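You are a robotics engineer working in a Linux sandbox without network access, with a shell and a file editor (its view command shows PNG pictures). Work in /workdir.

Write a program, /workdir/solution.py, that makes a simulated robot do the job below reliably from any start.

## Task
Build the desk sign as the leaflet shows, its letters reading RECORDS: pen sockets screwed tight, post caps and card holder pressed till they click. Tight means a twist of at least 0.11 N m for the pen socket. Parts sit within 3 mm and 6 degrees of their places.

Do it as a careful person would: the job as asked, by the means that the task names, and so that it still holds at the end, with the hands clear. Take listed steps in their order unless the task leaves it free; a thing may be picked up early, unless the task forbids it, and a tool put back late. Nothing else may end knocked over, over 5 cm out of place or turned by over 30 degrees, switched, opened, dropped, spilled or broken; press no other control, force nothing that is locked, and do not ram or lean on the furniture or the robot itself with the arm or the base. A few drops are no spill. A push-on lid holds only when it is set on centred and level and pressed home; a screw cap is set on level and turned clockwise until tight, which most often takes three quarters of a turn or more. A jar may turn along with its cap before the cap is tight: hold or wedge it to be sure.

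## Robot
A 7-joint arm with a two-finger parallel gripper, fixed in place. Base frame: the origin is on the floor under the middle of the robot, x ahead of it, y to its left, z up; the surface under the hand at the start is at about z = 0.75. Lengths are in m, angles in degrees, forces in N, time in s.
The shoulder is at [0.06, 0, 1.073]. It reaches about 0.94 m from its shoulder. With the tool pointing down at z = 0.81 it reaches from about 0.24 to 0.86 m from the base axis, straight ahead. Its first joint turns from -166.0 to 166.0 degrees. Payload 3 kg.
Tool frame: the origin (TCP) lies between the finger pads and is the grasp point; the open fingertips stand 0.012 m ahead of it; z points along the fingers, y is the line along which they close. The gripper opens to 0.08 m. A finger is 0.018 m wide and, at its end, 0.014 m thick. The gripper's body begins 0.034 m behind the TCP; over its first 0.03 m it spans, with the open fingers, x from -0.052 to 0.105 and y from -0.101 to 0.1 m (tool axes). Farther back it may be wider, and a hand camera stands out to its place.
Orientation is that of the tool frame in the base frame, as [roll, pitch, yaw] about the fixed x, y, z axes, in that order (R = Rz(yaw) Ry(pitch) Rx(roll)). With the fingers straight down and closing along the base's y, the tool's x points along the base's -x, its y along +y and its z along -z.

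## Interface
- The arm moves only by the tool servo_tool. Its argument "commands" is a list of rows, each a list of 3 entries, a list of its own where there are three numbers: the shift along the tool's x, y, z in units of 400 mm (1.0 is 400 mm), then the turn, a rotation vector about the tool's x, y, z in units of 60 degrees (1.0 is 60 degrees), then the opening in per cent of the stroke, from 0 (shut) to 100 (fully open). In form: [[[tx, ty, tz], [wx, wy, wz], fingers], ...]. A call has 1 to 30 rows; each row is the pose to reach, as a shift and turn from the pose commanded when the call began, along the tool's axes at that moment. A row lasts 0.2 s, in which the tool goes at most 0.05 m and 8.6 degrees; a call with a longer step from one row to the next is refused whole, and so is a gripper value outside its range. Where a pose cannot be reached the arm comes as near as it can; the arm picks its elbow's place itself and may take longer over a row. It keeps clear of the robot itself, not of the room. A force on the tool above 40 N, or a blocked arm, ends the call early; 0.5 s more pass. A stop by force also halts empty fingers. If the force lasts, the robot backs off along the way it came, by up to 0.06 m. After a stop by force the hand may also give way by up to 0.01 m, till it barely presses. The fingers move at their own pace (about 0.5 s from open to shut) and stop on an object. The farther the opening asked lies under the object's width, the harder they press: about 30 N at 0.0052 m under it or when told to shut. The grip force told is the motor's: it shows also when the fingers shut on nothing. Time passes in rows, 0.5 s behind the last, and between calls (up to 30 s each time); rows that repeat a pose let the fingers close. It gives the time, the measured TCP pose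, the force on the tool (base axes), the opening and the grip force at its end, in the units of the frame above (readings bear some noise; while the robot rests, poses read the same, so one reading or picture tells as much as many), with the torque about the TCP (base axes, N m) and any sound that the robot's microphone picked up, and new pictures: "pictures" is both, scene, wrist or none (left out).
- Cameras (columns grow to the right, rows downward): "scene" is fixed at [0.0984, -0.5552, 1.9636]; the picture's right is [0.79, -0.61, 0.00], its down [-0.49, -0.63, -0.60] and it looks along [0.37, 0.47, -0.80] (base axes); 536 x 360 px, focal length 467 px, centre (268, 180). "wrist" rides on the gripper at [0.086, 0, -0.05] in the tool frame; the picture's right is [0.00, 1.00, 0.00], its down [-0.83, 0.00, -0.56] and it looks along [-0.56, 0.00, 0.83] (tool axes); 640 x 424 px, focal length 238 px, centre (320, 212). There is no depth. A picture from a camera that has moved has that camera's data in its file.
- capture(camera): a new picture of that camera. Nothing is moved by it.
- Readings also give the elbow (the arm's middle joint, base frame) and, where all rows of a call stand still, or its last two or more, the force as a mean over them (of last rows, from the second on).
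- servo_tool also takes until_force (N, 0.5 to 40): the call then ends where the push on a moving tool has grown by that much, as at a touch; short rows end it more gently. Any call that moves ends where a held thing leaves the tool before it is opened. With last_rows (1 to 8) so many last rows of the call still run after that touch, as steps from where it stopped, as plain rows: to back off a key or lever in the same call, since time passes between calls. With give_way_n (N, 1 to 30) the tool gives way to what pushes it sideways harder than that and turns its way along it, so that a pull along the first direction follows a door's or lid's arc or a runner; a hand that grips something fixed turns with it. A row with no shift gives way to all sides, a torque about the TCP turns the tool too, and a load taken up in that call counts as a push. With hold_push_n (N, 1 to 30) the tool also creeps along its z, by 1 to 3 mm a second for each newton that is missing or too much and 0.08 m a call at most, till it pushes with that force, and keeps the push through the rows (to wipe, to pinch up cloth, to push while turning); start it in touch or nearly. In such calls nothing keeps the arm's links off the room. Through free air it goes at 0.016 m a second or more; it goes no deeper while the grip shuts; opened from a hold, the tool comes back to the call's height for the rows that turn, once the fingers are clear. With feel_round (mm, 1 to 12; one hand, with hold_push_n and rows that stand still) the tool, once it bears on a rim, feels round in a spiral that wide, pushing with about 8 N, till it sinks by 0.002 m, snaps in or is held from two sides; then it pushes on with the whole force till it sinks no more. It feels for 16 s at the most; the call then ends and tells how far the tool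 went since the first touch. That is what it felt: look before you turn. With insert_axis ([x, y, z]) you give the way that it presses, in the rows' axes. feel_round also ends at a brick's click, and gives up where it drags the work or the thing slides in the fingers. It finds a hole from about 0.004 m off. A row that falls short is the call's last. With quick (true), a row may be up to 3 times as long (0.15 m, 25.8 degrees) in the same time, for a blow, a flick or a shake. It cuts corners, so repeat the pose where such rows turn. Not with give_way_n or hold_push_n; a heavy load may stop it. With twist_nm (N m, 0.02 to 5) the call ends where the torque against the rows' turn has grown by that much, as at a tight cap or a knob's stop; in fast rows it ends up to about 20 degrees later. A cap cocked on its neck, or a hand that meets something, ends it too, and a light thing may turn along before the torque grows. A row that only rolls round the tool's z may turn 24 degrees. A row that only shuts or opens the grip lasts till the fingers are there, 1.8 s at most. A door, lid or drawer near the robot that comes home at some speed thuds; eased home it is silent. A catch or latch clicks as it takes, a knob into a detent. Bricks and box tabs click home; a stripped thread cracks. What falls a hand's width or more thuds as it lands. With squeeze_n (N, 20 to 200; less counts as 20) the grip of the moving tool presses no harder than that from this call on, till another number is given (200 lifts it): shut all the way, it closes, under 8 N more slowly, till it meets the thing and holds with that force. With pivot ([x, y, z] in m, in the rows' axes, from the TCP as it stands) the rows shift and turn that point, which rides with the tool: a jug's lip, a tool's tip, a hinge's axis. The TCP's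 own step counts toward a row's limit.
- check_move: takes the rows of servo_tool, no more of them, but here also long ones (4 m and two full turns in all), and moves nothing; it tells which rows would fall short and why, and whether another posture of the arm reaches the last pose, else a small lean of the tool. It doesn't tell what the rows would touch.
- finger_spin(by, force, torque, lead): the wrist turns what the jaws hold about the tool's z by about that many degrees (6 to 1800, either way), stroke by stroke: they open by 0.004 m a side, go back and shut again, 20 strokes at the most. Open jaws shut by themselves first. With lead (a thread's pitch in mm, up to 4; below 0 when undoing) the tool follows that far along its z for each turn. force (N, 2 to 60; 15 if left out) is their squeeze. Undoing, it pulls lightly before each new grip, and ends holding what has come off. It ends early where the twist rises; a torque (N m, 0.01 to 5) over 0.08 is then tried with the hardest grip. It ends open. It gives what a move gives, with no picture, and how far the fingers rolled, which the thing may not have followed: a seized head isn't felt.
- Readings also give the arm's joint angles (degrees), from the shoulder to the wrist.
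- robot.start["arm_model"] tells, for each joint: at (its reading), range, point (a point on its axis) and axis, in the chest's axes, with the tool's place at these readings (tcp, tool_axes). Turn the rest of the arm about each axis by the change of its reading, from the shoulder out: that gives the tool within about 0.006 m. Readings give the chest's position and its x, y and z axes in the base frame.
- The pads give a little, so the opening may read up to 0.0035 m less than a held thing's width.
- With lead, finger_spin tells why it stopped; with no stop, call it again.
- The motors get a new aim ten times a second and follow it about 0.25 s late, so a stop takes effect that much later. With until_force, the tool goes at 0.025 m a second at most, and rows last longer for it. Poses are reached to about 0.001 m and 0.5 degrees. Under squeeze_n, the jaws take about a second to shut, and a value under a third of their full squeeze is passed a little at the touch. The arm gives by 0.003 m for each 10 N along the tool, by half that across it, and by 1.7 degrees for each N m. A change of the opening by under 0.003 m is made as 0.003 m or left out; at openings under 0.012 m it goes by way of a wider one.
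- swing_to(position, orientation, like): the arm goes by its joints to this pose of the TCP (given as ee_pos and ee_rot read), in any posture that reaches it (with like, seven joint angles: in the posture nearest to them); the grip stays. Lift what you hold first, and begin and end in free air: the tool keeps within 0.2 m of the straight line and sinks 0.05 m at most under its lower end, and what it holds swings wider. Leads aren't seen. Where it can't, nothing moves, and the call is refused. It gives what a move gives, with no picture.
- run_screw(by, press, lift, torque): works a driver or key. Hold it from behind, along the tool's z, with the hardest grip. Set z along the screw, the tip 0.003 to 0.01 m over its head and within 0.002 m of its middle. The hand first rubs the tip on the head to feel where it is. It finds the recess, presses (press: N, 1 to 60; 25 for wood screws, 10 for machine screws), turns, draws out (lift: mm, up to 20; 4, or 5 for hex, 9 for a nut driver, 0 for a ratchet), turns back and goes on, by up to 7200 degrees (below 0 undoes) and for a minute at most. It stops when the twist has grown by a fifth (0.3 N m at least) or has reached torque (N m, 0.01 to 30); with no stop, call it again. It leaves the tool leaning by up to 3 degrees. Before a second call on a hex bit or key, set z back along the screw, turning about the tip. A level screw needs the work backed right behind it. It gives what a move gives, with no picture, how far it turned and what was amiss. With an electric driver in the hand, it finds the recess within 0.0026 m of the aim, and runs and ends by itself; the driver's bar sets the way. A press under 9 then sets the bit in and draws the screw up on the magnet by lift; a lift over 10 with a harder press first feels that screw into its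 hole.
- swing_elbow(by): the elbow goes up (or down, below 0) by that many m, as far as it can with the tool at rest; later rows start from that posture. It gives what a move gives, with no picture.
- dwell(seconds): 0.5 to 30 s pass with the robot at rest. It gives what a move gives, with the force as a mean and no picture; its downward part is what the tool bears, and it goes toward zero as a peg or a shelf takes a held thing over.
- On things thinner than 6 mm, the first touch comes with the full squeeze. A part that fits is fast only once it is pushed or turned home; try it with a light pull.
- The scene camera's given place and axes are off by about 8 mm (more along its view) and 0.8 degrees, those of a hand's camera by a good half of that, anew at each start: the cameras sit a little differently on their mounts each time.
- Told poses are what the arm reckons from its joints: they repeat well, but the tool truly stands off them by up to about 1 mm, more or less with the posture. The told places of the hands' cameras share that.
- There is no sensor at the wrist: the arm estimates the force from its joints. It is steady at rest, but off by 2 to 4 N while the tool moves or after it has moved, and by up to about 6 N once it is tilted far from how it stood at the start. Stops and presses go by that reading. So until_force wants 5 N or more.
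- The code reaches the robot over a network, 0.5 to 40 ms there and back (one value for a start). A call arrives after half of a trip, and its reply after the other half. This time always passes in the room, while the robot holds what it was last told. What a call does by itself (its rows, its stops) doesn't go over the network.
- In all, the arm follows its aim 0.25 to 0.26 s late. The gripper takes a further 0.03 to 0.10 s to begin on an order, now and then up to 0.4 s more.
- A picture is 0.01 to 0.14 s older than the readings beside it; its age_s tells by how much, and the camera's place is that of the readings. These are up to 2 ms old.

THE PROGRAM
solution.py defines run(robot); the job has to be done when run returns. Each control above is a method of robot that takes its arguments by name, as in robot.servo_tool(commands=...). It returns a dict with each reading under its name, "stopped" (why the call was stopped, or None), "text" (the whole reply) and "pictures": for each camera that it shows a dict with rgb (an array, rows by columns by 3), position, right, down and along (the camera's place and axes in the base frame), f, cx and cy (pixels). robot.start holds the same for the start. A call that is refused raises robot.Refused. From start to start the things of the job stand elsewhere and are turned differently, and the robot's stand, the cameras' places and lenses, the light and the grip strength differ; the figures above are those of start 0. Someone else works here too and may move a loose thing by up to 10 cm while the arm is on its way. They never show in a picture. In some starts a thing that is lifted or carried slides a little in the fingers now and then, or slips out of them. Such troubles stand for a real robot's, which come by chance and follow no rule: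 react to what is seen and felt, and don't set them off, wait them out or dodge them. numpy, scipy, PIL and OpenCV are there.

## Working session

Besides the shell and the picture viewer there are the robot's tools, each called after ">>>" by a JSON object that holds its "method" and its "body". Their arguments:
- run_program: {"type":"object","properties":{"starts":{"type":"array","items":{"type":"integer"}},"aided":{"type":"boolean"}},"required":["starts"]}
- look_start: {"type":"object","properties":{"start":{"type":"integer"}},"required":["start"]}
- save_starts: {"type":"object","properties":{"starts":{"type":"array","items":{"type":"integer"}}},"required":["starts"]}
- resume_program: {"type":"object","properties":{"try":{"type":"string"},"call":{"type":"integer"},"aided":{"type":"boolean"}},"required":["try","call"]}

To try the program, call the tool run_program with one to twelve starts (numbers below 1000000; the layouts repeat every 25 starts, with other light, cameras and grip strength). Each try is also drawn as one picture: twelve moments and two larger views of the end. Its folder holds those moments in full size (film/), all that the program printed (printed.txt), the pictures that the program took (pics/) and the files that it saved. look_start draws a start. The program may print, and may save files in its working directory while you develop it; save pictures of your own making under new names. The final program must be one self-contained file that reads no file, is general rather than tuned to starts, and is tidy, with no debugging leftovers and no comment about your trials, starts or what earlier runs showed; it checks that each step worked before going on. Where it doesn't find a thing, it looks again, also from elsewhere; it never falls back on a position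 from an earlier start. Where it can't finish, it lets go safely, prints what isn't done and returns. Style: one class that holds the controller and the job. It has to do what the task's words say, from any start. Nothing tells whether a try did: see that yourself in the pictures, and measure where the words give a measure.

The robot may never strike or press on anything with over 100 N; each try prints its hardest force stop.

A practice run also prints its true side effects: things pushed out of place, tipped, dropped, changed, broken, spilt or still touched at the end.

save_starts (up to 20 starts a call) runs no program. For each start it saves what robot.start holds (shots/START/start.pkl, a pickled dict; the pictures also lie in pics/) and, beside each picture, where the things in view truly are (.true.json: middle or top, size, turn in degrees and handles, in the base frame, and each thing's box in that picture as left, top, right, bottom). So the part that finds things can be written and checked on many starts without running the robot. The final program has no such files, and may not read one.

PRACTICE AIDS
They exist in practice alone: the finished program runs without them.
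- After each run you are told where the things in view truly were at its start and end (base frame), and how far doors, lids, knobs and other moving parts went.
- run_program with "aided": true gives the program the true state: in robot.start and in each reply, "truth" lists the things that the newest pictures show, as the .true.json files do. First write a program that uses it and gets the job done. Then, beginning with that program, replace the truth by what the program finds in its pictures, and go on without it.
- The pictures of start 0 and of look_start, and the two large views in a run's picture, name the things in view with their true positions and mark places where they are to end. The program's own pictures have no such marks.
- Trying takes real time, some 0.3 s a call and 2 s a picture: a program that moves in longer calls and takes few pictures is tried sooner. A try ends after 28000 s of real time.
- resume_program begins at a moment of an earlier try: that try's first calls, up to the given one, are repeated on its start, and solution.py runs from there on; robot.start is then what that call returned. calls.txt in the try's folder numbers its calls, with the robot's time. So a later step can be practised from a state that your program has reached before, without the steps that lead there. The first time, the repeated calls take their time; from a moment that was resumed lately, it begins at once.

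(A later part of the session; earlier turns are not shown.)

```bash
cd /workdir && cat src/j_job.py
```

```text
    # ------------------------------------------------------------ planning

    def cheapest(self, thing, tools, openings, costs, may_clear):
        """The best of some poses for taking a thing: its number, its cost and the things in its way."""
        near = [other for other in self.things if may_clear and other is not thing and other not in self.seated.values()
                and norm(middle(other) - middle(thing)) < 0.3]
        world, bother = self.world(thing, *near), np.array([np.inf] + [other.bother for other in near])[:, None]
        for T in self.failed:
            costs = costs + 2 * ((norm((tools - T)[:, :3, 3]) < 15 * MM) & (np.einsum('nij,ij->n', tools[:, :3, :3], T[:3, :3]) > 2.9))
        best, order = Record(cost=np.inf, number=0), np.argsort(costs)
        for some in np.split(order, range(1000, len(order), 1000)):
            if costs[some[0]] >= best.cost:
                break
            strains = self.strains(tools[some], openings[some], world, [boxes_of(other) for other in near])
            total = costs[some] + np.minimum(strains, bother).sum(0)
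            k = total.argmin()
            if total[k] < best.cost:
                best = Record(cost=total[k], number=some[k], T=inverse(thing.T) @ tools[some[k]], opening=openings[some[k]],
                              rough=False, in_the_way=list(itertools.compress(near, strains[1:, k] > bother[1:, 0])))
        return best

    def plan(self, thing, seat, freely):
        """The grip to take a thing by, with its next rest unless it can go straight to the seat.

        Freely, the grip may also be askew, or need other parts to be cleared away first.
        """
        kind, options = thing.kind, grips(thing.kind)
        seating = 6 * slant_cost(options.T, seat.most_tilt if seat else 95)
        if seat:
            some, openings = np.isfinite(seating), np.broadcast_to(options.width + PLAY, seating.shape)
            seating[some] += self.strain(self.plinth.T @ seat.T @ options.T[some], openings[some], self.world(thing))
        to_go, then, stops = ways_home(kind, seating.min(0), bool(seat))
        thing.T = squared_up(thing)
        tools = thing.T @ options.T
        stop = max(stops, key=lambda stop: stop.side.T[2, :3] @ thing.T[2, :3])
        same = [side for side in steady_sides(kind) if ((side.T @ kind.twins)[:, 2, :3] @ stop.side.T[2, :3]).max() > 0.9]
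        again = REGRIP * thing.laid * bool(seat)       # what it costs more to lay it down as it lies now
        costs = slant_cost(tools, 65, 0.4) + to_go + [again * bool(rest and rest.side in same) for rest in then]
        best = self.cheapest(thing, tools.reshape(-1, 4, 4), np.tile(options.width + PLAY, len(tools)), costs.ravel(), freely)
        best.then = then[best.number % len(then)]
        if freely and best.cost > stop.cost + ASKEW + 1 and self.sunk(thing) < 5 * MM:
            tools, openings, askew = rough_grips(thing)
            rough = self.cheapest(thing, tools, openings, askew + stop.cost + ASKEW + again, True)
            if rough.cost < best.cost:
                best, rough.then, rough.rough = rough, stop, True
        best.least = costs.min()
        return best

    def slides(self, thing):
        """The ways to slide a part over what it rests on."""
        boxes, world, centre = boxes_of(thing), self.world(thing), middle(thing)
        if self.sunk(thing) > 3 * MM or np.ptp(corners(boxes)[:, 2]) > 60 * MM:
            return
        opening = max(np.sort(thing.kind.size)[1] - 26 * MM, 0) * (thing.kind is not PLATE)

        def room(by):
            return clearance(moved_boxes(pose(by + 3 * MM * UP)[None], boxes), world, 0)[0]

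        def strain(tools, by):
            return self.strain(shifted(tools, by + 3 * MM * UP), opening, world, 7 * MM, 2 * MM)

        for poses, risk, ways, rakes in sliding_holds(thing):
            lever = (poses[:, :3, 3] + FINGERTIP * poses[:, :3, 2] - centre) @ (thing.T[:3, 2] * [1, 1, 0])
            first = risk + strain(poses, 0) + (tilt_of(poses) / 45) ** 2 + (lever / 0.015) ** 2
            for way in ways:
                tools, costs = poses, first
                for by in np.arange(0.02, 0.11, 0.02)[:, None] * way:
                    tools, costs = tools[np.isfinite(costs)], costs[np.isfinite(costs)]
                    if (not len(tools) or room(by) < room(0) - 1.5 * MM
                            or np.ptp(self.level(centre + np.outer([0, 1], by + 0.015 * way))) > 2 * MM):
                        break
                    costs = costs + 0.4 + strain(tools, by) / 3
                    yield Record(cost=SLIDE + costs.min(), things=[thing], by=by, tool=tools[costs.argmin()],
                                 opening=opening, rakes=rakes, in_the_way=[])

    def tray_slide(self, tray, by):
        """The way to draw a tray with the open fingers on its bare top, or to push it back by its front."""
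        things, pushed = [tray] + self.load(tray), by @ self.site[:3, 1] > 0
        tools = bearing_on(place(tray.T, grid(80, 20, [TRAY_TOP])), [0])
        if pushed:
            tools = np.array([tray.T @ hand((x, -0.138, FINGERTIP + 4 * MM), yaw, tilt)
                              for x in (0, -0.03, 0.03) for yaw in (90, -90) for tilt in (0, -15, 15)])
        costs = SLIDE + norm(by) / 0.1 + norm((tools - tray.T)[:, :2, 3]) / 0.1
        for shift, world in ((0 * by, self.world()), (by, self.world(*things))):
            costs += self.strain(shifted(tools, shift + 8 * MM * UP), WIDE, world, 7 * MM, 4 * MM)
        swept = moved_boxes(np.array([pose(share * by) for share in (0.5, 1)]), boxes_of(tray)[:1])
        in_the_way = [other for other in self.things + [self.plinth]
                      if other not in things and clearance(swept, boxes_of(other), 5 * MM).min() < 5 * MM]
        return Record(cost=costs.min() + sum(other.bother for other in in_the_way), things=things,
                      by=by, tool=tools[costs.argmin()], opening=WIDE, rakes=pushed, in_the_way=in_the_way)

    def next_move(self, thing, seat, freely, trays=(), far_sighted=False):
        """The best way to get at a thing: a grip, or a slide of it or of one of the trays to make room.

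        Far-sighted, a slide of the thing may also just make room for another.
        """
        best = self.plan(thing, seat, freely)
        least = best.least
        if best.cost < least + SLIDE + 0.5:
            return best
        moves = list(self.slides(thing))
        moves += [self.tray_slide(tray, -by * self.site[:3, 1]) for tray in trays for by in (0.12, 0.17)
                  if tray not in self.drawn and norm(middle(tray) - middle(thing)) < 0.3]
        for move in sorted(moves, key=lambda move: move.cost):
            if move.cost + least < best.cost:
                poses = [other.T for other in move.things]
                shift_all(move.things, move.by)
                last = move.things[0] is thing and not far_sighted
                move.cost += (self.plan(thing, seat, False) if last else self.next_move(thing, seat, True)).cost
                for other, T in zip(move.things, poses):
                    other.T = T
                best = min(best, move, key=lambda move: move.cost)
        return best

    # ------------------------------------------------------------ taking and putting down

    def set_fingers(self, opening, **options):
        self.opening = min(opening, WIDE)
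        self.send([self.tool] * 2, **options)

    def aim(self, thing, grip):
        """The hand's pose for a grip, its fingers level where they nearly are."""
        T = thing.T @ grip.T
        return spun(T, T[:3, 3], unit(np.cross(T[:3, 1], UP)), np.degrees(T[2, 1])) if abs(T[2, 1]) < 0.05 else T

    def take(self, thing, grip, label=None, squeeze=None):
        kind, world = thing.kind, self.world(thing)
        tool = self.aim(thing, grip)
        spare = clearance(moved_boxes(tool[None], finger_boxes(grip.opening)), world[1:], 6 * MM)[0]
        self.opening = min(grip.opening + 2 * max(spare - 2 * MM, 0), WIDE)
        away = way_out(tool)
        above = corners(boxes_of(thing))[:, 2].max() - tool[2, 3] + 28 * MM
        self.travel(shifted(tool, above * away))
        self.make_sure_of(thing, self.snap())
        if label and turn_right_way(thing, label)[1]:
            raise Trouble(f'the {kind.name} is the other way round')
        tool = self.aim(thing, grip)
        if np.isinf(tightness(tool[None], grip.opening, world, least=-1.5 * MM)[0]) or postures(self.arm, [tool])[1] < 1:
            raise Trouble(f'the {kind.name} has moved')
        self.settle(shifted(tool, (above - 10 * MM) * away), 1 * MM, 1)
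        if all(self.creep(tool, force, 4 * MM) and norm((tool - self.tool)[:3, 3]) > 3 * MM for force in (9, 6)):
            self.rise(above)
            self.forget(thing)
            raise Trouble(f'the fingers met something at the {kind.name}')
        self.refit(thing, self.snap(), 4)
        self.settle(self.aim(thing, grip), 1.2 * MM, 1)
        self.set_fingers(0, squeeze_n=squeeze or kind.squeeze)
        thing.width = min(face.width for face in kind.faces) if grip.rough else grip.opening - PLAY
        if not thing.width - 4.5 * MM < self.gap < grip.opening - PLAY + 2 * MM:
            self.forget(thing)
            raise Trouble(f'the fingers did not close on the {kind.name}')
        thing.in_hand = thing.gripped = self.between_fingers(inverse(self.tool) @ thing.T, kind)
        self.held, thing.felt = thing, False
        self.lift()

    def lift(self):
        """Lifts the held thing out of what it stands in; a pen is righted first, or it would jam."""
        thing, low = self.held, self.tool
        if leans_in_hole(thing.kind, thing.T):
            self.settle(shifted(leaning(thing.kind, thing.T), 2 * MM * UP) @ inverse(thing.in_hand), 1 * MM, 1)
        self.rise(self.sunk(thing) + 12 * MM, 8 * MM)
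        if self.reply['ft_force'][2] < -7:
            self.creep(shifted(self.tool, (low - self.tool)[2, 3] * UP), 15, 3 * MM)
            self.let_go()
            raise Trouble(f'the {thing.kind.name} is stuck')
        self.sidestep()

    def sidestep(self):
        """Takes the hand and what it holds out from under anything that overhangs them."""
        steps = grid(9, 9)
        columns = np.array([shifted(self.tool, step + lift * UP) for step in steps for lift in np.arange(0, 0.1, 0.01)])
        gaps = clearance(moved_boxes(columns, self.movers()), self.world(), 6 * MM).reshape(len(steps), -1)
        here = gaps[len(steps) // 2]
        if here.min() < min(here[0] - 0.5 * MM, 4 * MM):
            self.settle(shifted(self.tool, steps[(gaps.min(1) - 0.01 * norm(steps)).argmax()]), 1 * MM, 1)

    def between_fingers(self, seen, kind):
        """A part's pose in the hand once the pads have squared and centred it."""
        faces = [face for face in kind.faces if abs(face.width - 1.5 * MM - self.gap) < 3.5 * MM]
        if not faces:
            return seen
        frames = seen @ np.vstack([kind.twins @ face.frame for face in faces])
        frame = frames[np.abs(frames[:, 1, 1]).argmax()]
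        T = nudged(seen, np.r_[0, 0, 0, np.cross(frame[:3, 1], [0, np.sign(frame[1, 1]), 0])], place(seen, kind.centre))
        return shifted(T, [0, -place(T, kind.centre)[1], 0])

    def sunk(self, thing):
        """How far a thing has to rise to be out of what it stands in."""
        boxes, world = boxes_of(thing), self.world(thing, *[top for top in self.fixtures if top.kind is LEAFLET])
        lifts = np.arange(0, 0.07, 0.002)
        gaps = clearance(moved_boxes(np.array([pose(lift * UP) for lift in lifts]), boxes), world, MM)
        return lifts[np.argmax(gaps > 0)]

    def check_hold(self, view):
        """Fits the held thing's pose in the hand to a picture; it may have turned or slid, but hardly upward."""
        thing, axes = self.held, self.tool[:3, :3]
        kind, blockers, gripped = thing.kind, self.blockers(thing), self.tool @ thing.gripped

        def risen(T):
            return max(((T - gripped) @ inverse(thing.gripped))[2, 3] - 2 * MM, 0) / 0.03
        T, match = sighted(kind, thing.T, view, blockers, (3, 0.3, 0.5) if thing.felt else (1, 0.3, 1.5), (0.5, 1.5, 0.5), axes)
        found = [(match - risen(T), match, T)]
        across = unit(np.cross(middle(thing) - view.T[:3, 3], axes[:, 1]))
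        shifts = np.vstack([np.outer(np.arange(-8, 8.1, 0.6), way) for way in (across, UP)]) * MM
        starts = [(thing.T, 30), (gripped, 3)] + [(shifted(thing.T, -sag * MM * UP), 9) for sag in (12, 24, 36)]
        for start, swing in starts if found[0][0] < 0.8 else ():
            turns = [spun(start, self.tool[:3, 3], axes[:, 1], angle) for angle in range(-swing, swing + 1, 3)]
            start = best_start(kind, turns, [view], blockers, shifts, 120, kind.wobble > 1)[0]
            other, match = sighted(kind, start, view, blockers, (3, 0.3, 4), (0.5, 10, 0.5), axes)
            moved = norm(turn_between(T, other)) / 200 + norm((other - T)[:3] @ [*kind.centre, 1]) / 0.2
            found.append((match - risen(other) - moved - 0.06 - 0.1 * thing.felt, match, other))
        _, thing.score, thing.T = max(found, key=lambda fitted: fitted[0])
        thing.in_hand, thing.felt = inverse(self.tool) @ thing.T, False
        read(thing, view, blockers)

    def square_up(self):
        """Stands the held plate on the free desk, which levels it, and grips it anew as high as at first."""
        thing, world = self.held, self.world()
        thing.in_hand = thing.gripped
        stands = np.array([pose(spot) @ turn('z', heading(thing.T[:3, 0])) for spot in self.free_spots(400)[:40]])
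        tools = stands @ inverse(thing.in_hand)
        cost = self.strain(tools, WIDE / 2, world) + np.arange(len(tools)) / 10
        cost[clearance(moved_boxes(stands, thing.kind.boxes), world[1:], 20 * MM) < 20 * MM] = np.inf
        if np.isinf(cost.min()):
            raise Trouble(f'there is no room to stand the {thing.kind.name}')
        tool = tools[cost.argmin()]
        self.rise(0.04)
        self.travel(shifted(tool, 0.09 * UP))
        self.creep(shifted(tool, 30 * MM * UP), 15, 4 * MM)
        self.creep(shifted(tool, -6 * MM * UP), 15, 1.5 * MM)
        self.ease_off()
        self.set_fingers(self.gap + 8 * MM)
        self.creep(tool, 9, 3 * MM)
        self.set_fingers(0)
        self.feel_slide(self.site[2, 3])
        self.rise(0.02)
        self.check_hold(self.snap())
        thing.gripped = thing.in_hand

    def lean_in_gap(self, plate):
        """Takes the flat plate by its edges, and leaves it leaning against the plinth."""
        plate.T = shifted(plate.T, max(self.level(middle(plate)) + 2.5 * MM - middle(plate)[2], 0) * UP)
        tools, opening = plate.T @ EDGE_GRIPS, np.full(len(EDGE_GRIPS), PLATE.size[2] + PLAY)
        grip = self.cheapest(plate, tools, opening, np.abs(EDGE_GRIPS[:, 0, 3]) / 0.01 + slant_cost(tools, 45, 0.4), True)
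        if np.isinf(grip.cost):
            self.forget(plate)
            raise Trouble(f'there is no room to take the {PLATE.name}')
< truncated lines 249-395 >
...ip(hosts, seat.hosts)]
            return shifted(T, np.clip(np.mean(off, 0), -MM, MM) * [1, 1, 0])
        near = norm(PLINTH.edges[:, :3] - seat.T[:3, 3]) < 0.06
        rims = make_shape([PLINTH.edges[near]], [PLINTH.boxes])
        blockers = boxes_of(*self.things)
        blockers[:, 3, :3] += 1.5 * MM
        return fit(rims, self.plinth.T, [view], blockers, (1, 1, 0.01, 0.01, 0.01, 0.01), (3, 2, 2))[0] @ seat.T

    def bring_over(self, seat):
        """Holds the thing just over its seat; gives the thing's pose when it is in."""
        thing, checked, squared = self.held, False, False
        tools = self.plinth.T @ seat.T @ thing.kind.twins @ inverse(thing.in_hand)
        cost = self.strain(tools, self.gap + PLAY, self.world(), 4 * MM, -1 * MM)
        cost += np.array([norm(turn_between(self.tool, T)) for T in tools]) / 240
        cost += norm(((tools @ CAMERA) - self.plinth.T)[:, :2, 3]) / 0.1
        cost[1:] += 4 * (thing.kind in (PLATE, PACK))       # these keep their fronts to the front
        if not np.isfinite(cost.min()):
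            raise Trouble(f'the {thing.kind.name} cannot be seated as it is held')
        twin = thing.kind.twins[cost.argmin()]
        goal = self.plinth.T @ seat.T @ twin
        over = (seat.depth + 14 * MM) * UP
        for _ in range(5):
            self.carry(shifted(goal, over), 14 * MM)
            view = self.snap()
            self.check_hold(view)
            if thing.kind is PLATE and not squared and (thing.score < 0.5 or not same_pose(thing.in_hand, thing.gripped, 2, 1.3)):
                self.square_up()
                squared = True
                continue
            if self.follow_up(self.plinth, [view], False) < 0.3 and not checked:
                self.check_plinth()
                goal, checked = self.plinth.T @ seat.T @ twin, True
                continue
            goal = self.seat_seen(seat, view) @ twin
            if same_pose(shifted(goal, over), thing.T, 3, 3):
                return goal
        raise Trouble(f'the {thing.kind.name} does not come over its seat')

    def insert(self, seat, proud=0.0):
        """Sets the held thing into its seat, but for so many mm; gives the hand's pose when it is home."""
        thing, bottom = self.held, np.inf
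        for feel in (2.5, 4, 5):
            goal = self.bring_over(seat)
            tool, sank = goal @ inverse(thing.in_hand), False
            self.settle(shifted(tool, (seat.depth + 4 * MM) * UP), 0.4 * MM, 2)
            self.creep(shifted(tool, -6 * MM * UP))
            if (self.tool - tool)[2, 3] > (proud + 1.5) * MM:
                sank = self.send([self.tool] * 3, hold_push_n=10, feel_round=feel, insert_axis=(-self.tool[2, :3]).tolist())
                self.creep(shifted(self.tool, ((tool - self.tool)[2, 3] - 2 * MM) * UP))
            short = (self.tool - tool)[2, 3]
            if -4.5 * MM < short < (proud + 2) * MM:
                return tool
            if sank and abs(self.tool[2, 3] - bottom) < 1 * MM and seat.how == 'insert' and thing.kind is not PLATE:
                self.feel_slide(goal[2, 3])
                return self.tool
            bottom = self.tool[2, 3] if sank else np.inf
            if short > seat.depth + 1.5 * MM and thing.kind is not PLATE:
                self.feel_slide(goal[2, 3] + seat.depth)
            self.rise(max(goal[2, 3] + seat.depth - thing.T[2, 3], 0) + 14 * MM, 8 * MM)
            if thing.kind is PLATE:
                self.square_up()
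        raise Trouble(f'the {thing.kind.name} does not go in')

    def press(self, seat):
        """Sets the held thing on its seat and presses it till it clicks."""
        thing, self.clicked = self.held, False
        self.insert(seat, 3)
        self.send([self.tool] * 12, hold_push_n=30)
        if not self.clicked:
            self.let_go()
            top = shifted(self.tool, place(self.plinth.T @ seat.T, thing.kind.size * UP) + FINGERTIP * UP - self.tool[:3, 3])
            self.set_fingers(0)
            self.travel(hand(top[:3, 3] + 10 * MM * UP, yaw_and_lean(top)[0]), 1 * MM)
            self.creep(shifted(self.tool, -14 * MM * UP))
            self.send([self.tool] * 12, hold_push_n=30)
            if not self.clicked:
                self.creep(shifted(self.tool, -4 * MM * UP), 12, 0.5 * MM)
            self.rise(0.04)
        if not self.clicked:
            raise Trouble(f'the {thing.kind.name} did not click')
        self.fastened.add(seat)

    def screw(self, seat):
        """Sets the held thing on its stud and turns it till it is tight."""
        thing, tool = self.held, self.insert(seat, 4.5)
        self.settle(shifted(tool, (self.tool - tool)[2, 3] * UP), 0.7 * MM, 1)
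        self.send([self.tool] * 5, hold_push_n=3)
        self.held, thing.T, rolled = None, self.plinth.T @ seat.T, 0
        for _ in range(3):
            self.note(self.robot.finger_spin(by=1080, force=15, torque=0.16, lead=1.25))
            rolled += self.reply.get('fingers rolled', 0)
            if self.reply['stopped']:
                break
        self.opening = self.gap
        self.rise(0.05, 10 * MM)
        self.check_plinth()
        if rolled < 1000 or rolled > 3000:
            self.forget(thing)
            raise Trouble(f'the {thing.kind.name} did not take the thread')
        self.fastened.add(seat)

    def misfit(self, thing, seat):
        """How far a part is from its seat, as a share of what the leaflet allows."""
        goal = self.plinth.T @ seat.T
        angle = min(norm(turn_between(thing.T, T)) for T in goal @ thing.kind.twins)
        if thing.kind.round:
            angle = np.degrees(np.arccos(min(thing.T[2, 2], 1)))
        return max(norm(middle(thing) - place(goal, thing.kind.centre)) / (3 * MM), angle / 6)

    def is_home(self, thing, seat):
        """Whether a part stands well enough in its seat; the more often a pen was set, the more it may lean."""
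        allowed = 0.6 + 0.05 * self.tried[seat] if thing.kind.wobble > 1 else 0.7
        return seat.how == 'insert' and self.misfit(thing, seat) < allowed

    def see_lean(self, pen, seat):
        """Finds from two sides how a pen leans against the rim of its socket."""
        kind, goal, blockers = pen.kind, self.plinth.T @ seat.T, self.blockers(pen)
        views = [self.snap(), self.look_near(goal, (0, 0, 80), (0, -100, 190))]
        T = best_start(kind, leanings(kind, goal), views, blockers, grid(1.5, 1.5), 120)[0]
        T = fit(kind, T, views, blockers, (1, 1, 0.3, 3, 3, 1))[0]
        pen.T = shifted(T, (goal - T)[:3] @ [*kind.pivot, 1] + 0.8 * MM * unit(T[:3, 2] * [1, 1, 0]))

    def sits(self, thing, seat, view):
        """Whether a picture shows the part in its seat."""
        self.follow_up(self.plinth, [view], False)
        thing.T = self.plinth.T @ seat.T
        seen = self.refit(thing, view, 6) and self.misfit(thing, seat) < 2
        if not (seen and thing.kind.wobble > 1):
            thing.T = self.plinth.T @ seat.T
        return seen

    def seat_held(self, seat):
        """Brings the held thing home, lets it go and sees that it sits."""
        thing = self.held
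        self.tried[seat] += 1
        getattr(self, seat.how)(seat)
        self.seated[seat] = thing
        if self.held:
            self.let_go()
        if seat in self.fastened:
            thing.T = self.plinth.T @ seat.T
        elif not (self.sits(thing, seat, self.snap())
                  or any(self.sits(thing, seat, view) for view in self.look_round(middle(thing), 80, 240, 3))):
            self.forget(thing)
            raise Trouble(f'the {thing.kind.name} does not seem to sit')
        elif thing.kind.wobble > 1:
            self.see_lean(thing, seat)
            if not self.is_home(thing, seat):
                del self.seated[seat]

    def handle(self, thing, seat):
        """Brings a thing one step nearer to its seat or, with no seat, out of the way."""
        kind, move = thing.kind, self.next_move(thing, seat, bool(seat), self.trays * bool(seat))
        for slack in (0, 1.5 * MM, 3 * MM) if seat else ():
            if not np.isfinite(move.cost):
                self.slack = slack
                move = self.next_move(thing, seat, True, self.trays, True)
        if not np.isfinite(move.cost):
            thing.bother = np.inf
            if seat:
                self.forget(thing)
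            raise Trouble(f'there is no room to take the {kind.name}')
        if move.in_the_way:
            self.handle(move.in_the_way[0], None)
        elif hasattr(move, 'by'):
            self.slide(move)
        else:
            self.failed.append(thing.T @ move.T)
            self.take(thing, move, seat.label if seat and len(kind.ways) > 1 and (kind.tells or kind.prints) else None)
            self.failed.pop()
            if move.then:
                self.put_aside(move.then, 400 if seat else 120)
            else:
                self.seat_held(seat)

    def work_on(self, seat):
        self.slack = 0.0
        if self.held and self.held.kind is seat.kind:
            self.seat_held(seat)
            return
        thing = self.choose(seat)
        if self.is_home(thing, seat):
            self.seated[seat] = thing
        elif lies_flat(thing.kind, thing.T):
            self.stand_up(thing)
        else:
            self.handle(thing, seat)

    def loose(self, kind):
        return [thing for thing in self.things if thing.kind is kind and thing not in self.seated.values()]

    def choose(self, seat):
        """A loose part for the seat, known well enough to be taken."""
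        kind = seat.kind
        if kind is LETTER or not self.loose(kind) or self.last in self.lost[-1:]:
            self.seek(kind)
        loose = self.loose(kind)
        if not loose:
            raise Trouble(f'no {kind.name} is to be seen')
        if kind is LETTER:
            self.last = self.choose_letter(loose, seat)
            return self.last
        if self.last not in loose:
            self.last = min(loose, key=lambda thing: self.plan(thing, seat, False).cost if len(loose) > 1 else 0)
            if kind.hides_itself:
                self.look_again(self.last)
        thing = self.last
        if len(kind.ways) > 1 and (kind.tells or kind.prints):
            self.inspect(thing, lambda: turn_right_way(thing)[0] > 0.3)
            turn_right_way(thing)
        return thing

    def choose_letter(self, loose, seat):
        """The block that reads as the seat's letter, with all the open seats in mind."""
        seats = [seat] + [other for other in SEATS if other.kind is LETTER and other not in (seat, *self.seated)]
        for _ in range(len(loose)):
            worth = np.array([[thing.evidence[:, LETTER.labels.index(other.label)].max() for other in seats] for thing in loose])
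            worth[:, 0] = np.where(worth[:, 0] > 1, 1.05, 1) * worth[:, 0]
            rows, columns = linear_sum_assignment(-worth)
            thing = loose[rows[columns.argmin()]]
            if self.last in loose and LETTER.labels[self.last.evidence.max(0).argmax()] == seat.label:
                thing = self.last

            def sure():
                best = thing.evidence.max(0)
                return (turn_right_way(thing, seat.label)[0] > 0.6
                        and best[LETTER.labels.index(seat.label)] > max(np.sort(best)[-2] + 0.6, 1.0))
            self.inspect(thing, sure)
            if sure():
                return thing
            if thing.evidence.max() < 1:
                if any(alike(thing, other) for other in self.lost):
                    self.handle(thing, None)
                else:
                    self.forget(thing)
                break
        raise Trouble(f'no letter reads {seat.label}')

    def recover(self):
        """Gets the hand clear after some trouble, and empty if what it holds can be put down."""
        thing = self.held
        if not thing:
            self.set_fingers(self.gap + 6 * MM)
            self.rise(np.clip(DESK + 0.13 - self.tool[2, 3], 0, 0.04))
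            return
        self.rise(self.sunk(thing) + 10 * MM, 8 * MM)
        if thing.kind is PLATE:     # it could not be taken up again if it fell flat
            return
        stops = ways_home(thing.kind, np.zeros(len(grips(thing.kind).cost)), False)[2]
        self.put_aside(min(stops, key=lambda rest: lay_down(thing, rest.side)[0]))

    def attempt(self, step, *details):
        """Does a step, and recovers if it goes wrong."""
        for action in (lambda: step(*details), self.recover):
            try:
                return action()
            except (Trouble, self.robot.Refused) as trouble:
                print(trouble)

    def look_over(self):
        """Looks the sign over from the front; what isn't seen in its seat is no longer taken for home."""
        views = self.tour([((0.6 * x, 0), (x, -130)) for x in (120, 0, -120)], 250)
        self.follow_up(self.plinth, views)
        self.review(views)

    def open_seats(self):
        return [seat for seat in SEATS if seat not in self.seated]

    def build(self):
        """Works through the leaflet till each part is seen to be home, or a seat has had its tries."""
        tries = dict.fromkeys(SEATS, 15)
        for _ in range(3):
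            while self.open_seats():
                seat = self.open_seats()[0]
                if tries[seat] <= 0:
                    return
                self.attempt(self.work_on, seat)
                tries[seat] -= 1 if self.loose(seat.kind) else 3
            self.attempt(self.look_over)
            if not self.open_seats():
                return

    def push_back(self, tray):
        """Slides a tray back to where it stood."""
        by = self.drawn[tray] - middle(tray)
        if norm(by) > 15 * MM:
            move = self.tray_slide(tray, by * min(0.175 / norm(by), 1))
            if not np.isfinite(move.cost) or move.in_the_way:
                raise Trouble('a tray cannot be pushed back')
            self.slide(move)

    def leave(self):
        """Sets down what the hand still holds, and takes the hand clear of the desk."""
        if self.held:
            self.travel(shifted(self.tool, self.free_spots(400)[0] + 0.15 * UP - self.tool[:3, 3]))
            self.creep(shifted(self.tool, -0.16 * UP), stride=4 * MM)
            self.let_go()
        self.travel(self.site @ hand((0, -0.2, 0.25), 90))

    def run(self):
        try:
            self.find_plinth()
            self.survey()
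        except (Trouble, self.robot.Refused) as trouble:
            print(trouble)
        else:
            self.build()
            for tray in 2 * list(self.drawn) * (not self.held):
                self.attempt(self.push_back, tray)
            self.attempt(self.leave)
        undone = [f'{seat.kind.name} {seat.label}'.strip() for seat in self.open_seats()]
        print('not done: ' + ', '.join(undone) if undone else 'the sign is built')


def run(robot):
    SignBuilder(robot).run()
```

```bash
cd /workdir && sed -n 240,400p src/j_job.py
```

```text
    def lean_in_gap(self, plate):
        """Takes the flat plate by its edges, and leaves it leaning against the plinth."""
        plate.T = shifted(plate.T, max(self.level(middle(plate)) + 2.5 * MM - middle(plate)[2], 0) * UP)
        tools, opening = plate.T @ EDGE_GRIPS, np.full(len(EDGE_GRIPS), PLATE.size[2] + PLAY)
        grip = self.cheapest(plate, tools, opening, np.abs(EDGE_GRIPS[:, 0, 3]) / 0.01 + slant_cost(tools, 45, 0.4), True)
        if np.isinf(grip.cost):
            self.forget(plate)
            raise Trouble(f'there is no room to take the {PLATE.name}')
        if grip.in_the_way:
            self.handle(grip.in_the_way[0], None)
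            return
        self.take(plate, grip, squeeze=20)
        self.carry(shifted(self.plinth.T @ LEDGE, 14 * MM * UP), 14 * MM)
        self.creep(shifted(self.tool, -17 * MM * UP), 6, 1 * MM)
        self.let_go()
        view, along = self.snap(), np.outer(np.arange(-6, 7) * MM, self.plinth.T[:3, 1])
        plate.T = best_start(PLATE, self.plinth.T @ IN_GAP, [view], self.blockers(plate), along, 200)[0]
        self.make_sure_of(plate, view)

    def tip_up(self, plate, path):
        """Tips the leaning plate up with one finger, and takes it by its faces."""
        beside, self.opening = shifted(path[0], 4 * MM * unit(plate.T[:3, 2] * [1, 1, 0])), TIP_OPENING
        self.travel(shifted(beside, 25 * MM * UP), 1 * MM)
        self.creep(beside, 7, 3 * MM)
        if not self.send(path, until_force=15):
            self.set_fingers(0, squeeze_n=PLATE.squeeze)
        if not 1.5 * MM < self.gap < 7 * MM:
            self.forget(plate)
            raise Trouble(f'the {PLATE.name} did not tip up')
        plate.width, plate.in_hand, plate.gripped = 5 * MM, inverse(plate_grip(56.5)), inverse(plate_grip(34))
        self.held = plate
        self.square_up()

    def stand_up(self, plate):
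        """Brings a plate that lies flat one step nearer to being upright in the hand."""
        if turn_right_way(plate)[0] < 0.3:
            self.forget(plate)
            raise Trouble(f'the {PLATE.name} cannot be read')
        plate.T = max(plate.T @ PLATE.twins, key=lambda T: T[2, 1])
        path = tipping(plate.T, self.level(place(plate.T, PLATE.size * UP)) + 1.5 * MM)
        room = moved_boxes(self.plinth.T[None], GAP_ROOM)
        in_the_way = [other for other in self.things if other not in (plate, *self.seated.values())
                      and clearance(room, boxes_of(other), MM)[0] < 0]
        if plate.T[2, 2] > 0.42 and np.isfinite(self.strain(path, TIP_OPENING, self.world(plate))).all():
            self.tip_up(plate, path)
        elif in_the_way:
            self.handle(in_the_way[0], None)
        else:
            self.lean_in_gap(plate)

    def feel_slide(self, height):
        """Takes it that the held thing has slid in the fingers, as it bears with its pose at this height."""
        thing = self.held
        thing.T = self.tool @ thing.in_hand
        thing.T = shifted(thing.T, (height - thing.T[2, 3]) * UP)
        thing.in_hand, thing.felt = inverse(self.tool) @ thing.T, True

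    def carry(self, goal, room):
        """Takes the held thing to a pose with some room under it, the last of the way down by feel."""
        tool = goal @ inverse(self.held.in_hand)
        if not same_pose(tool, self.tool, 10, 8):
            self.travel(shifted(tool, SAG * UP), 6 * MM)
        if self.creep(tool, 9, 4 * MM):
            self.feel_slide(goal[2, 3] - room)
            self.rise(room, 8 * MM)
        else:
            self.settle(tool, 1 * MM)

    def let_go(self):
        self.ease_off()
        thing, self.held = self.held, None
        thing.T = self.tool @ thing.in_hand
        self.set_fingers(self.gap + PLAY + 1.5 * MM)
        self.rise(max(corners(boxes_of(thing))[:, 2].max() - self.tool[2, 3], 0) + 30 * MM, 10 * MM)

    def slide(self, move):
        """Draws a part or a tray along with the fingertips."""
        thing, tool, self.opening = move.things[0], move.tool, move.opening
        is_tray, before = thing in self.trays, middle(thing)
        self.travel(shifted(tool, 25 * MM * UP), 1 * MM)
        if not is_tray:
            self.make_sure_of(thing, self.snap())
            tool = shifted(tool, middle(thing) - before)
        self.settle(shifted(tool, 15 * MM * UP), 1 * MM, 1)
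        if move.rakes:
            self.creep(tool, 9, 3 * MM)
            end = shifted(self.tool, move.by + 4 * MM * unit(move.by))
            for _ in range(12 if is_tray else 1):       # a tray may catch on the desk, and come free again
                left = norm((end - self.tool)[:3, 3])
                if not self.creep(end, 12, (1.5 if is_tray else 3) * MM) or norm((end - self.tool)[:3, 3]) > left - 1 * MM:
                    break
            shift_all(move.things, move.by)
        elif self.creep(shifted(tool, -6 * MM * UP), 5, 1 * MM):
            push = dict(hold_push_n=22 if is_tray else 7, insert_axis=(-self.tool[2, :3]).tolist())
            self.send([self.tool] * 6, **push)
            self.send(waypoints(self.tool, shifted(self.tool, move.by), stride=6 * MM), **push)
            shift_all(move.things, move.by)
        self.rise(0.05)
        if is_tray:
            self.drawn.setdefault(thing, before)
            self.follow_up(thing, [self.look_near(thing.T, (0, 0, 0), (0, -40, 260))])
        else:
            self.make_sure_of(thing, self.snap(), 20)

    def free_spots(self, reach):
        """Points of the desk up to reach (mm) aside: first those with room that are well in front and handy."""
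        x, y = np.mgrid[-reach:reach + 1:40, -260:141:40].reshape(2, -1) * MM
        spots = place(self.site, np.c_[x, y, 0 * x])
        room = np.minimum(point_gaps(spots, self.world()[1:]).min(1), 0.09)
        cramped = np.maximum(0.56 - norm(spots[:, :2]), 0) + 0.15 * (y > -0.16)
        return spots[np.argsort(cramped - room + 0.02 * norm(spots - self.tool[:3, 3]) + (room < 0.05))]

    def resting_place(self, rest, reach):
        """Where on the free desk to let the held thing go, turned for the next grip, and how it then rests."""
        thing, world, opening = self.held, self.world(), self.gap + PLAY
        _, side, flat = lay_down(thing, rest.side)
        best = (np.inf, None)
        for rank, spot in enumerate(self.free_spots(reach)[:120:2]):
            stands = pose(spot) @ spins(15)
            tools = stands @ side @ inverse(thing.in_hand)
            cost = self.strain(tools, opening, world, 4 * MM, -2 * MM) / 2 + rank / 4
            cost += np.array([norm(turn_between(self.tool, T)) for T in tools]) / 180
            cost += np.minimum(self.strain(stands @ rest.side.T @ rest.grip, opening, world), 20)
            best = min(best, (cost.min(), stands[cost.argmin()]), key=lambda pair: pair[0])
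            if best[0] < rank / 4 + 1:
                break
        if best[1] is None:
            raise Trouble(f'the {thing.kind.name} cannot be put down so')
        return best[1] @ side, best[1] @ flat

    def put_aside(self, rest, reach=400):
        """Puts the held thing down on the free desk."""
        thing = self.held
        for _ in range(3):
            goal, flat = self.resting_place(rest, reach)
            self.carry(shifted(goal, 14 * MM * UP), 14 * MM)
            self.check_hold(self.snap())
            if norm(turn_between(thing.T, goal)) < 6:
                break
        self.creep(shifted(goal, 6 * MM * UP) @ inverse(thing.in_hand), 9, 4 * MM)
        self.creep(shifted(goal, -12 * MM * UP) @ inverse(thing.in_hand), 6, 0.7 * MM)
        flat = shifted(flat, (middle(thing) - place(flat, thing.kind.centre)) * [1, 1, 0])
        self.let_go()
        thing.T, thing.laid = flat, thing.laid + 1
        self.make_sure_of(thing, self.snap())

    # ------------------------------------------------------------ seating

    def seat_seen(self, seat, view):
        """The seat's pose as a picture from close by shows it."""
        T, hosts = self.plinth.T @ seat.T, [self.seated[host] for host in seat.hosts]
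        if hosts:
            for host in hosts:
                self.refit(host, view, 4)
            off = [(host.T - self.plinth.T @ place_of.T)[:3, 3] for host, place_of in zip(hosts, seat.hosts)]
            return shifted(T, np.clip(np.mean(off, 0), -MM, MM) * [1, 1, 0])
        near = norm(PLINTH.edges[:, :3] - seat.T[:3, 3]) < 0.06
        rims = make_shape([PLINTH.edges[near]], [PLINTH.boxes])
        blockers = boxes_of(*self.things)
        blockers[:, 3, :3] += 1.5 * MM
```

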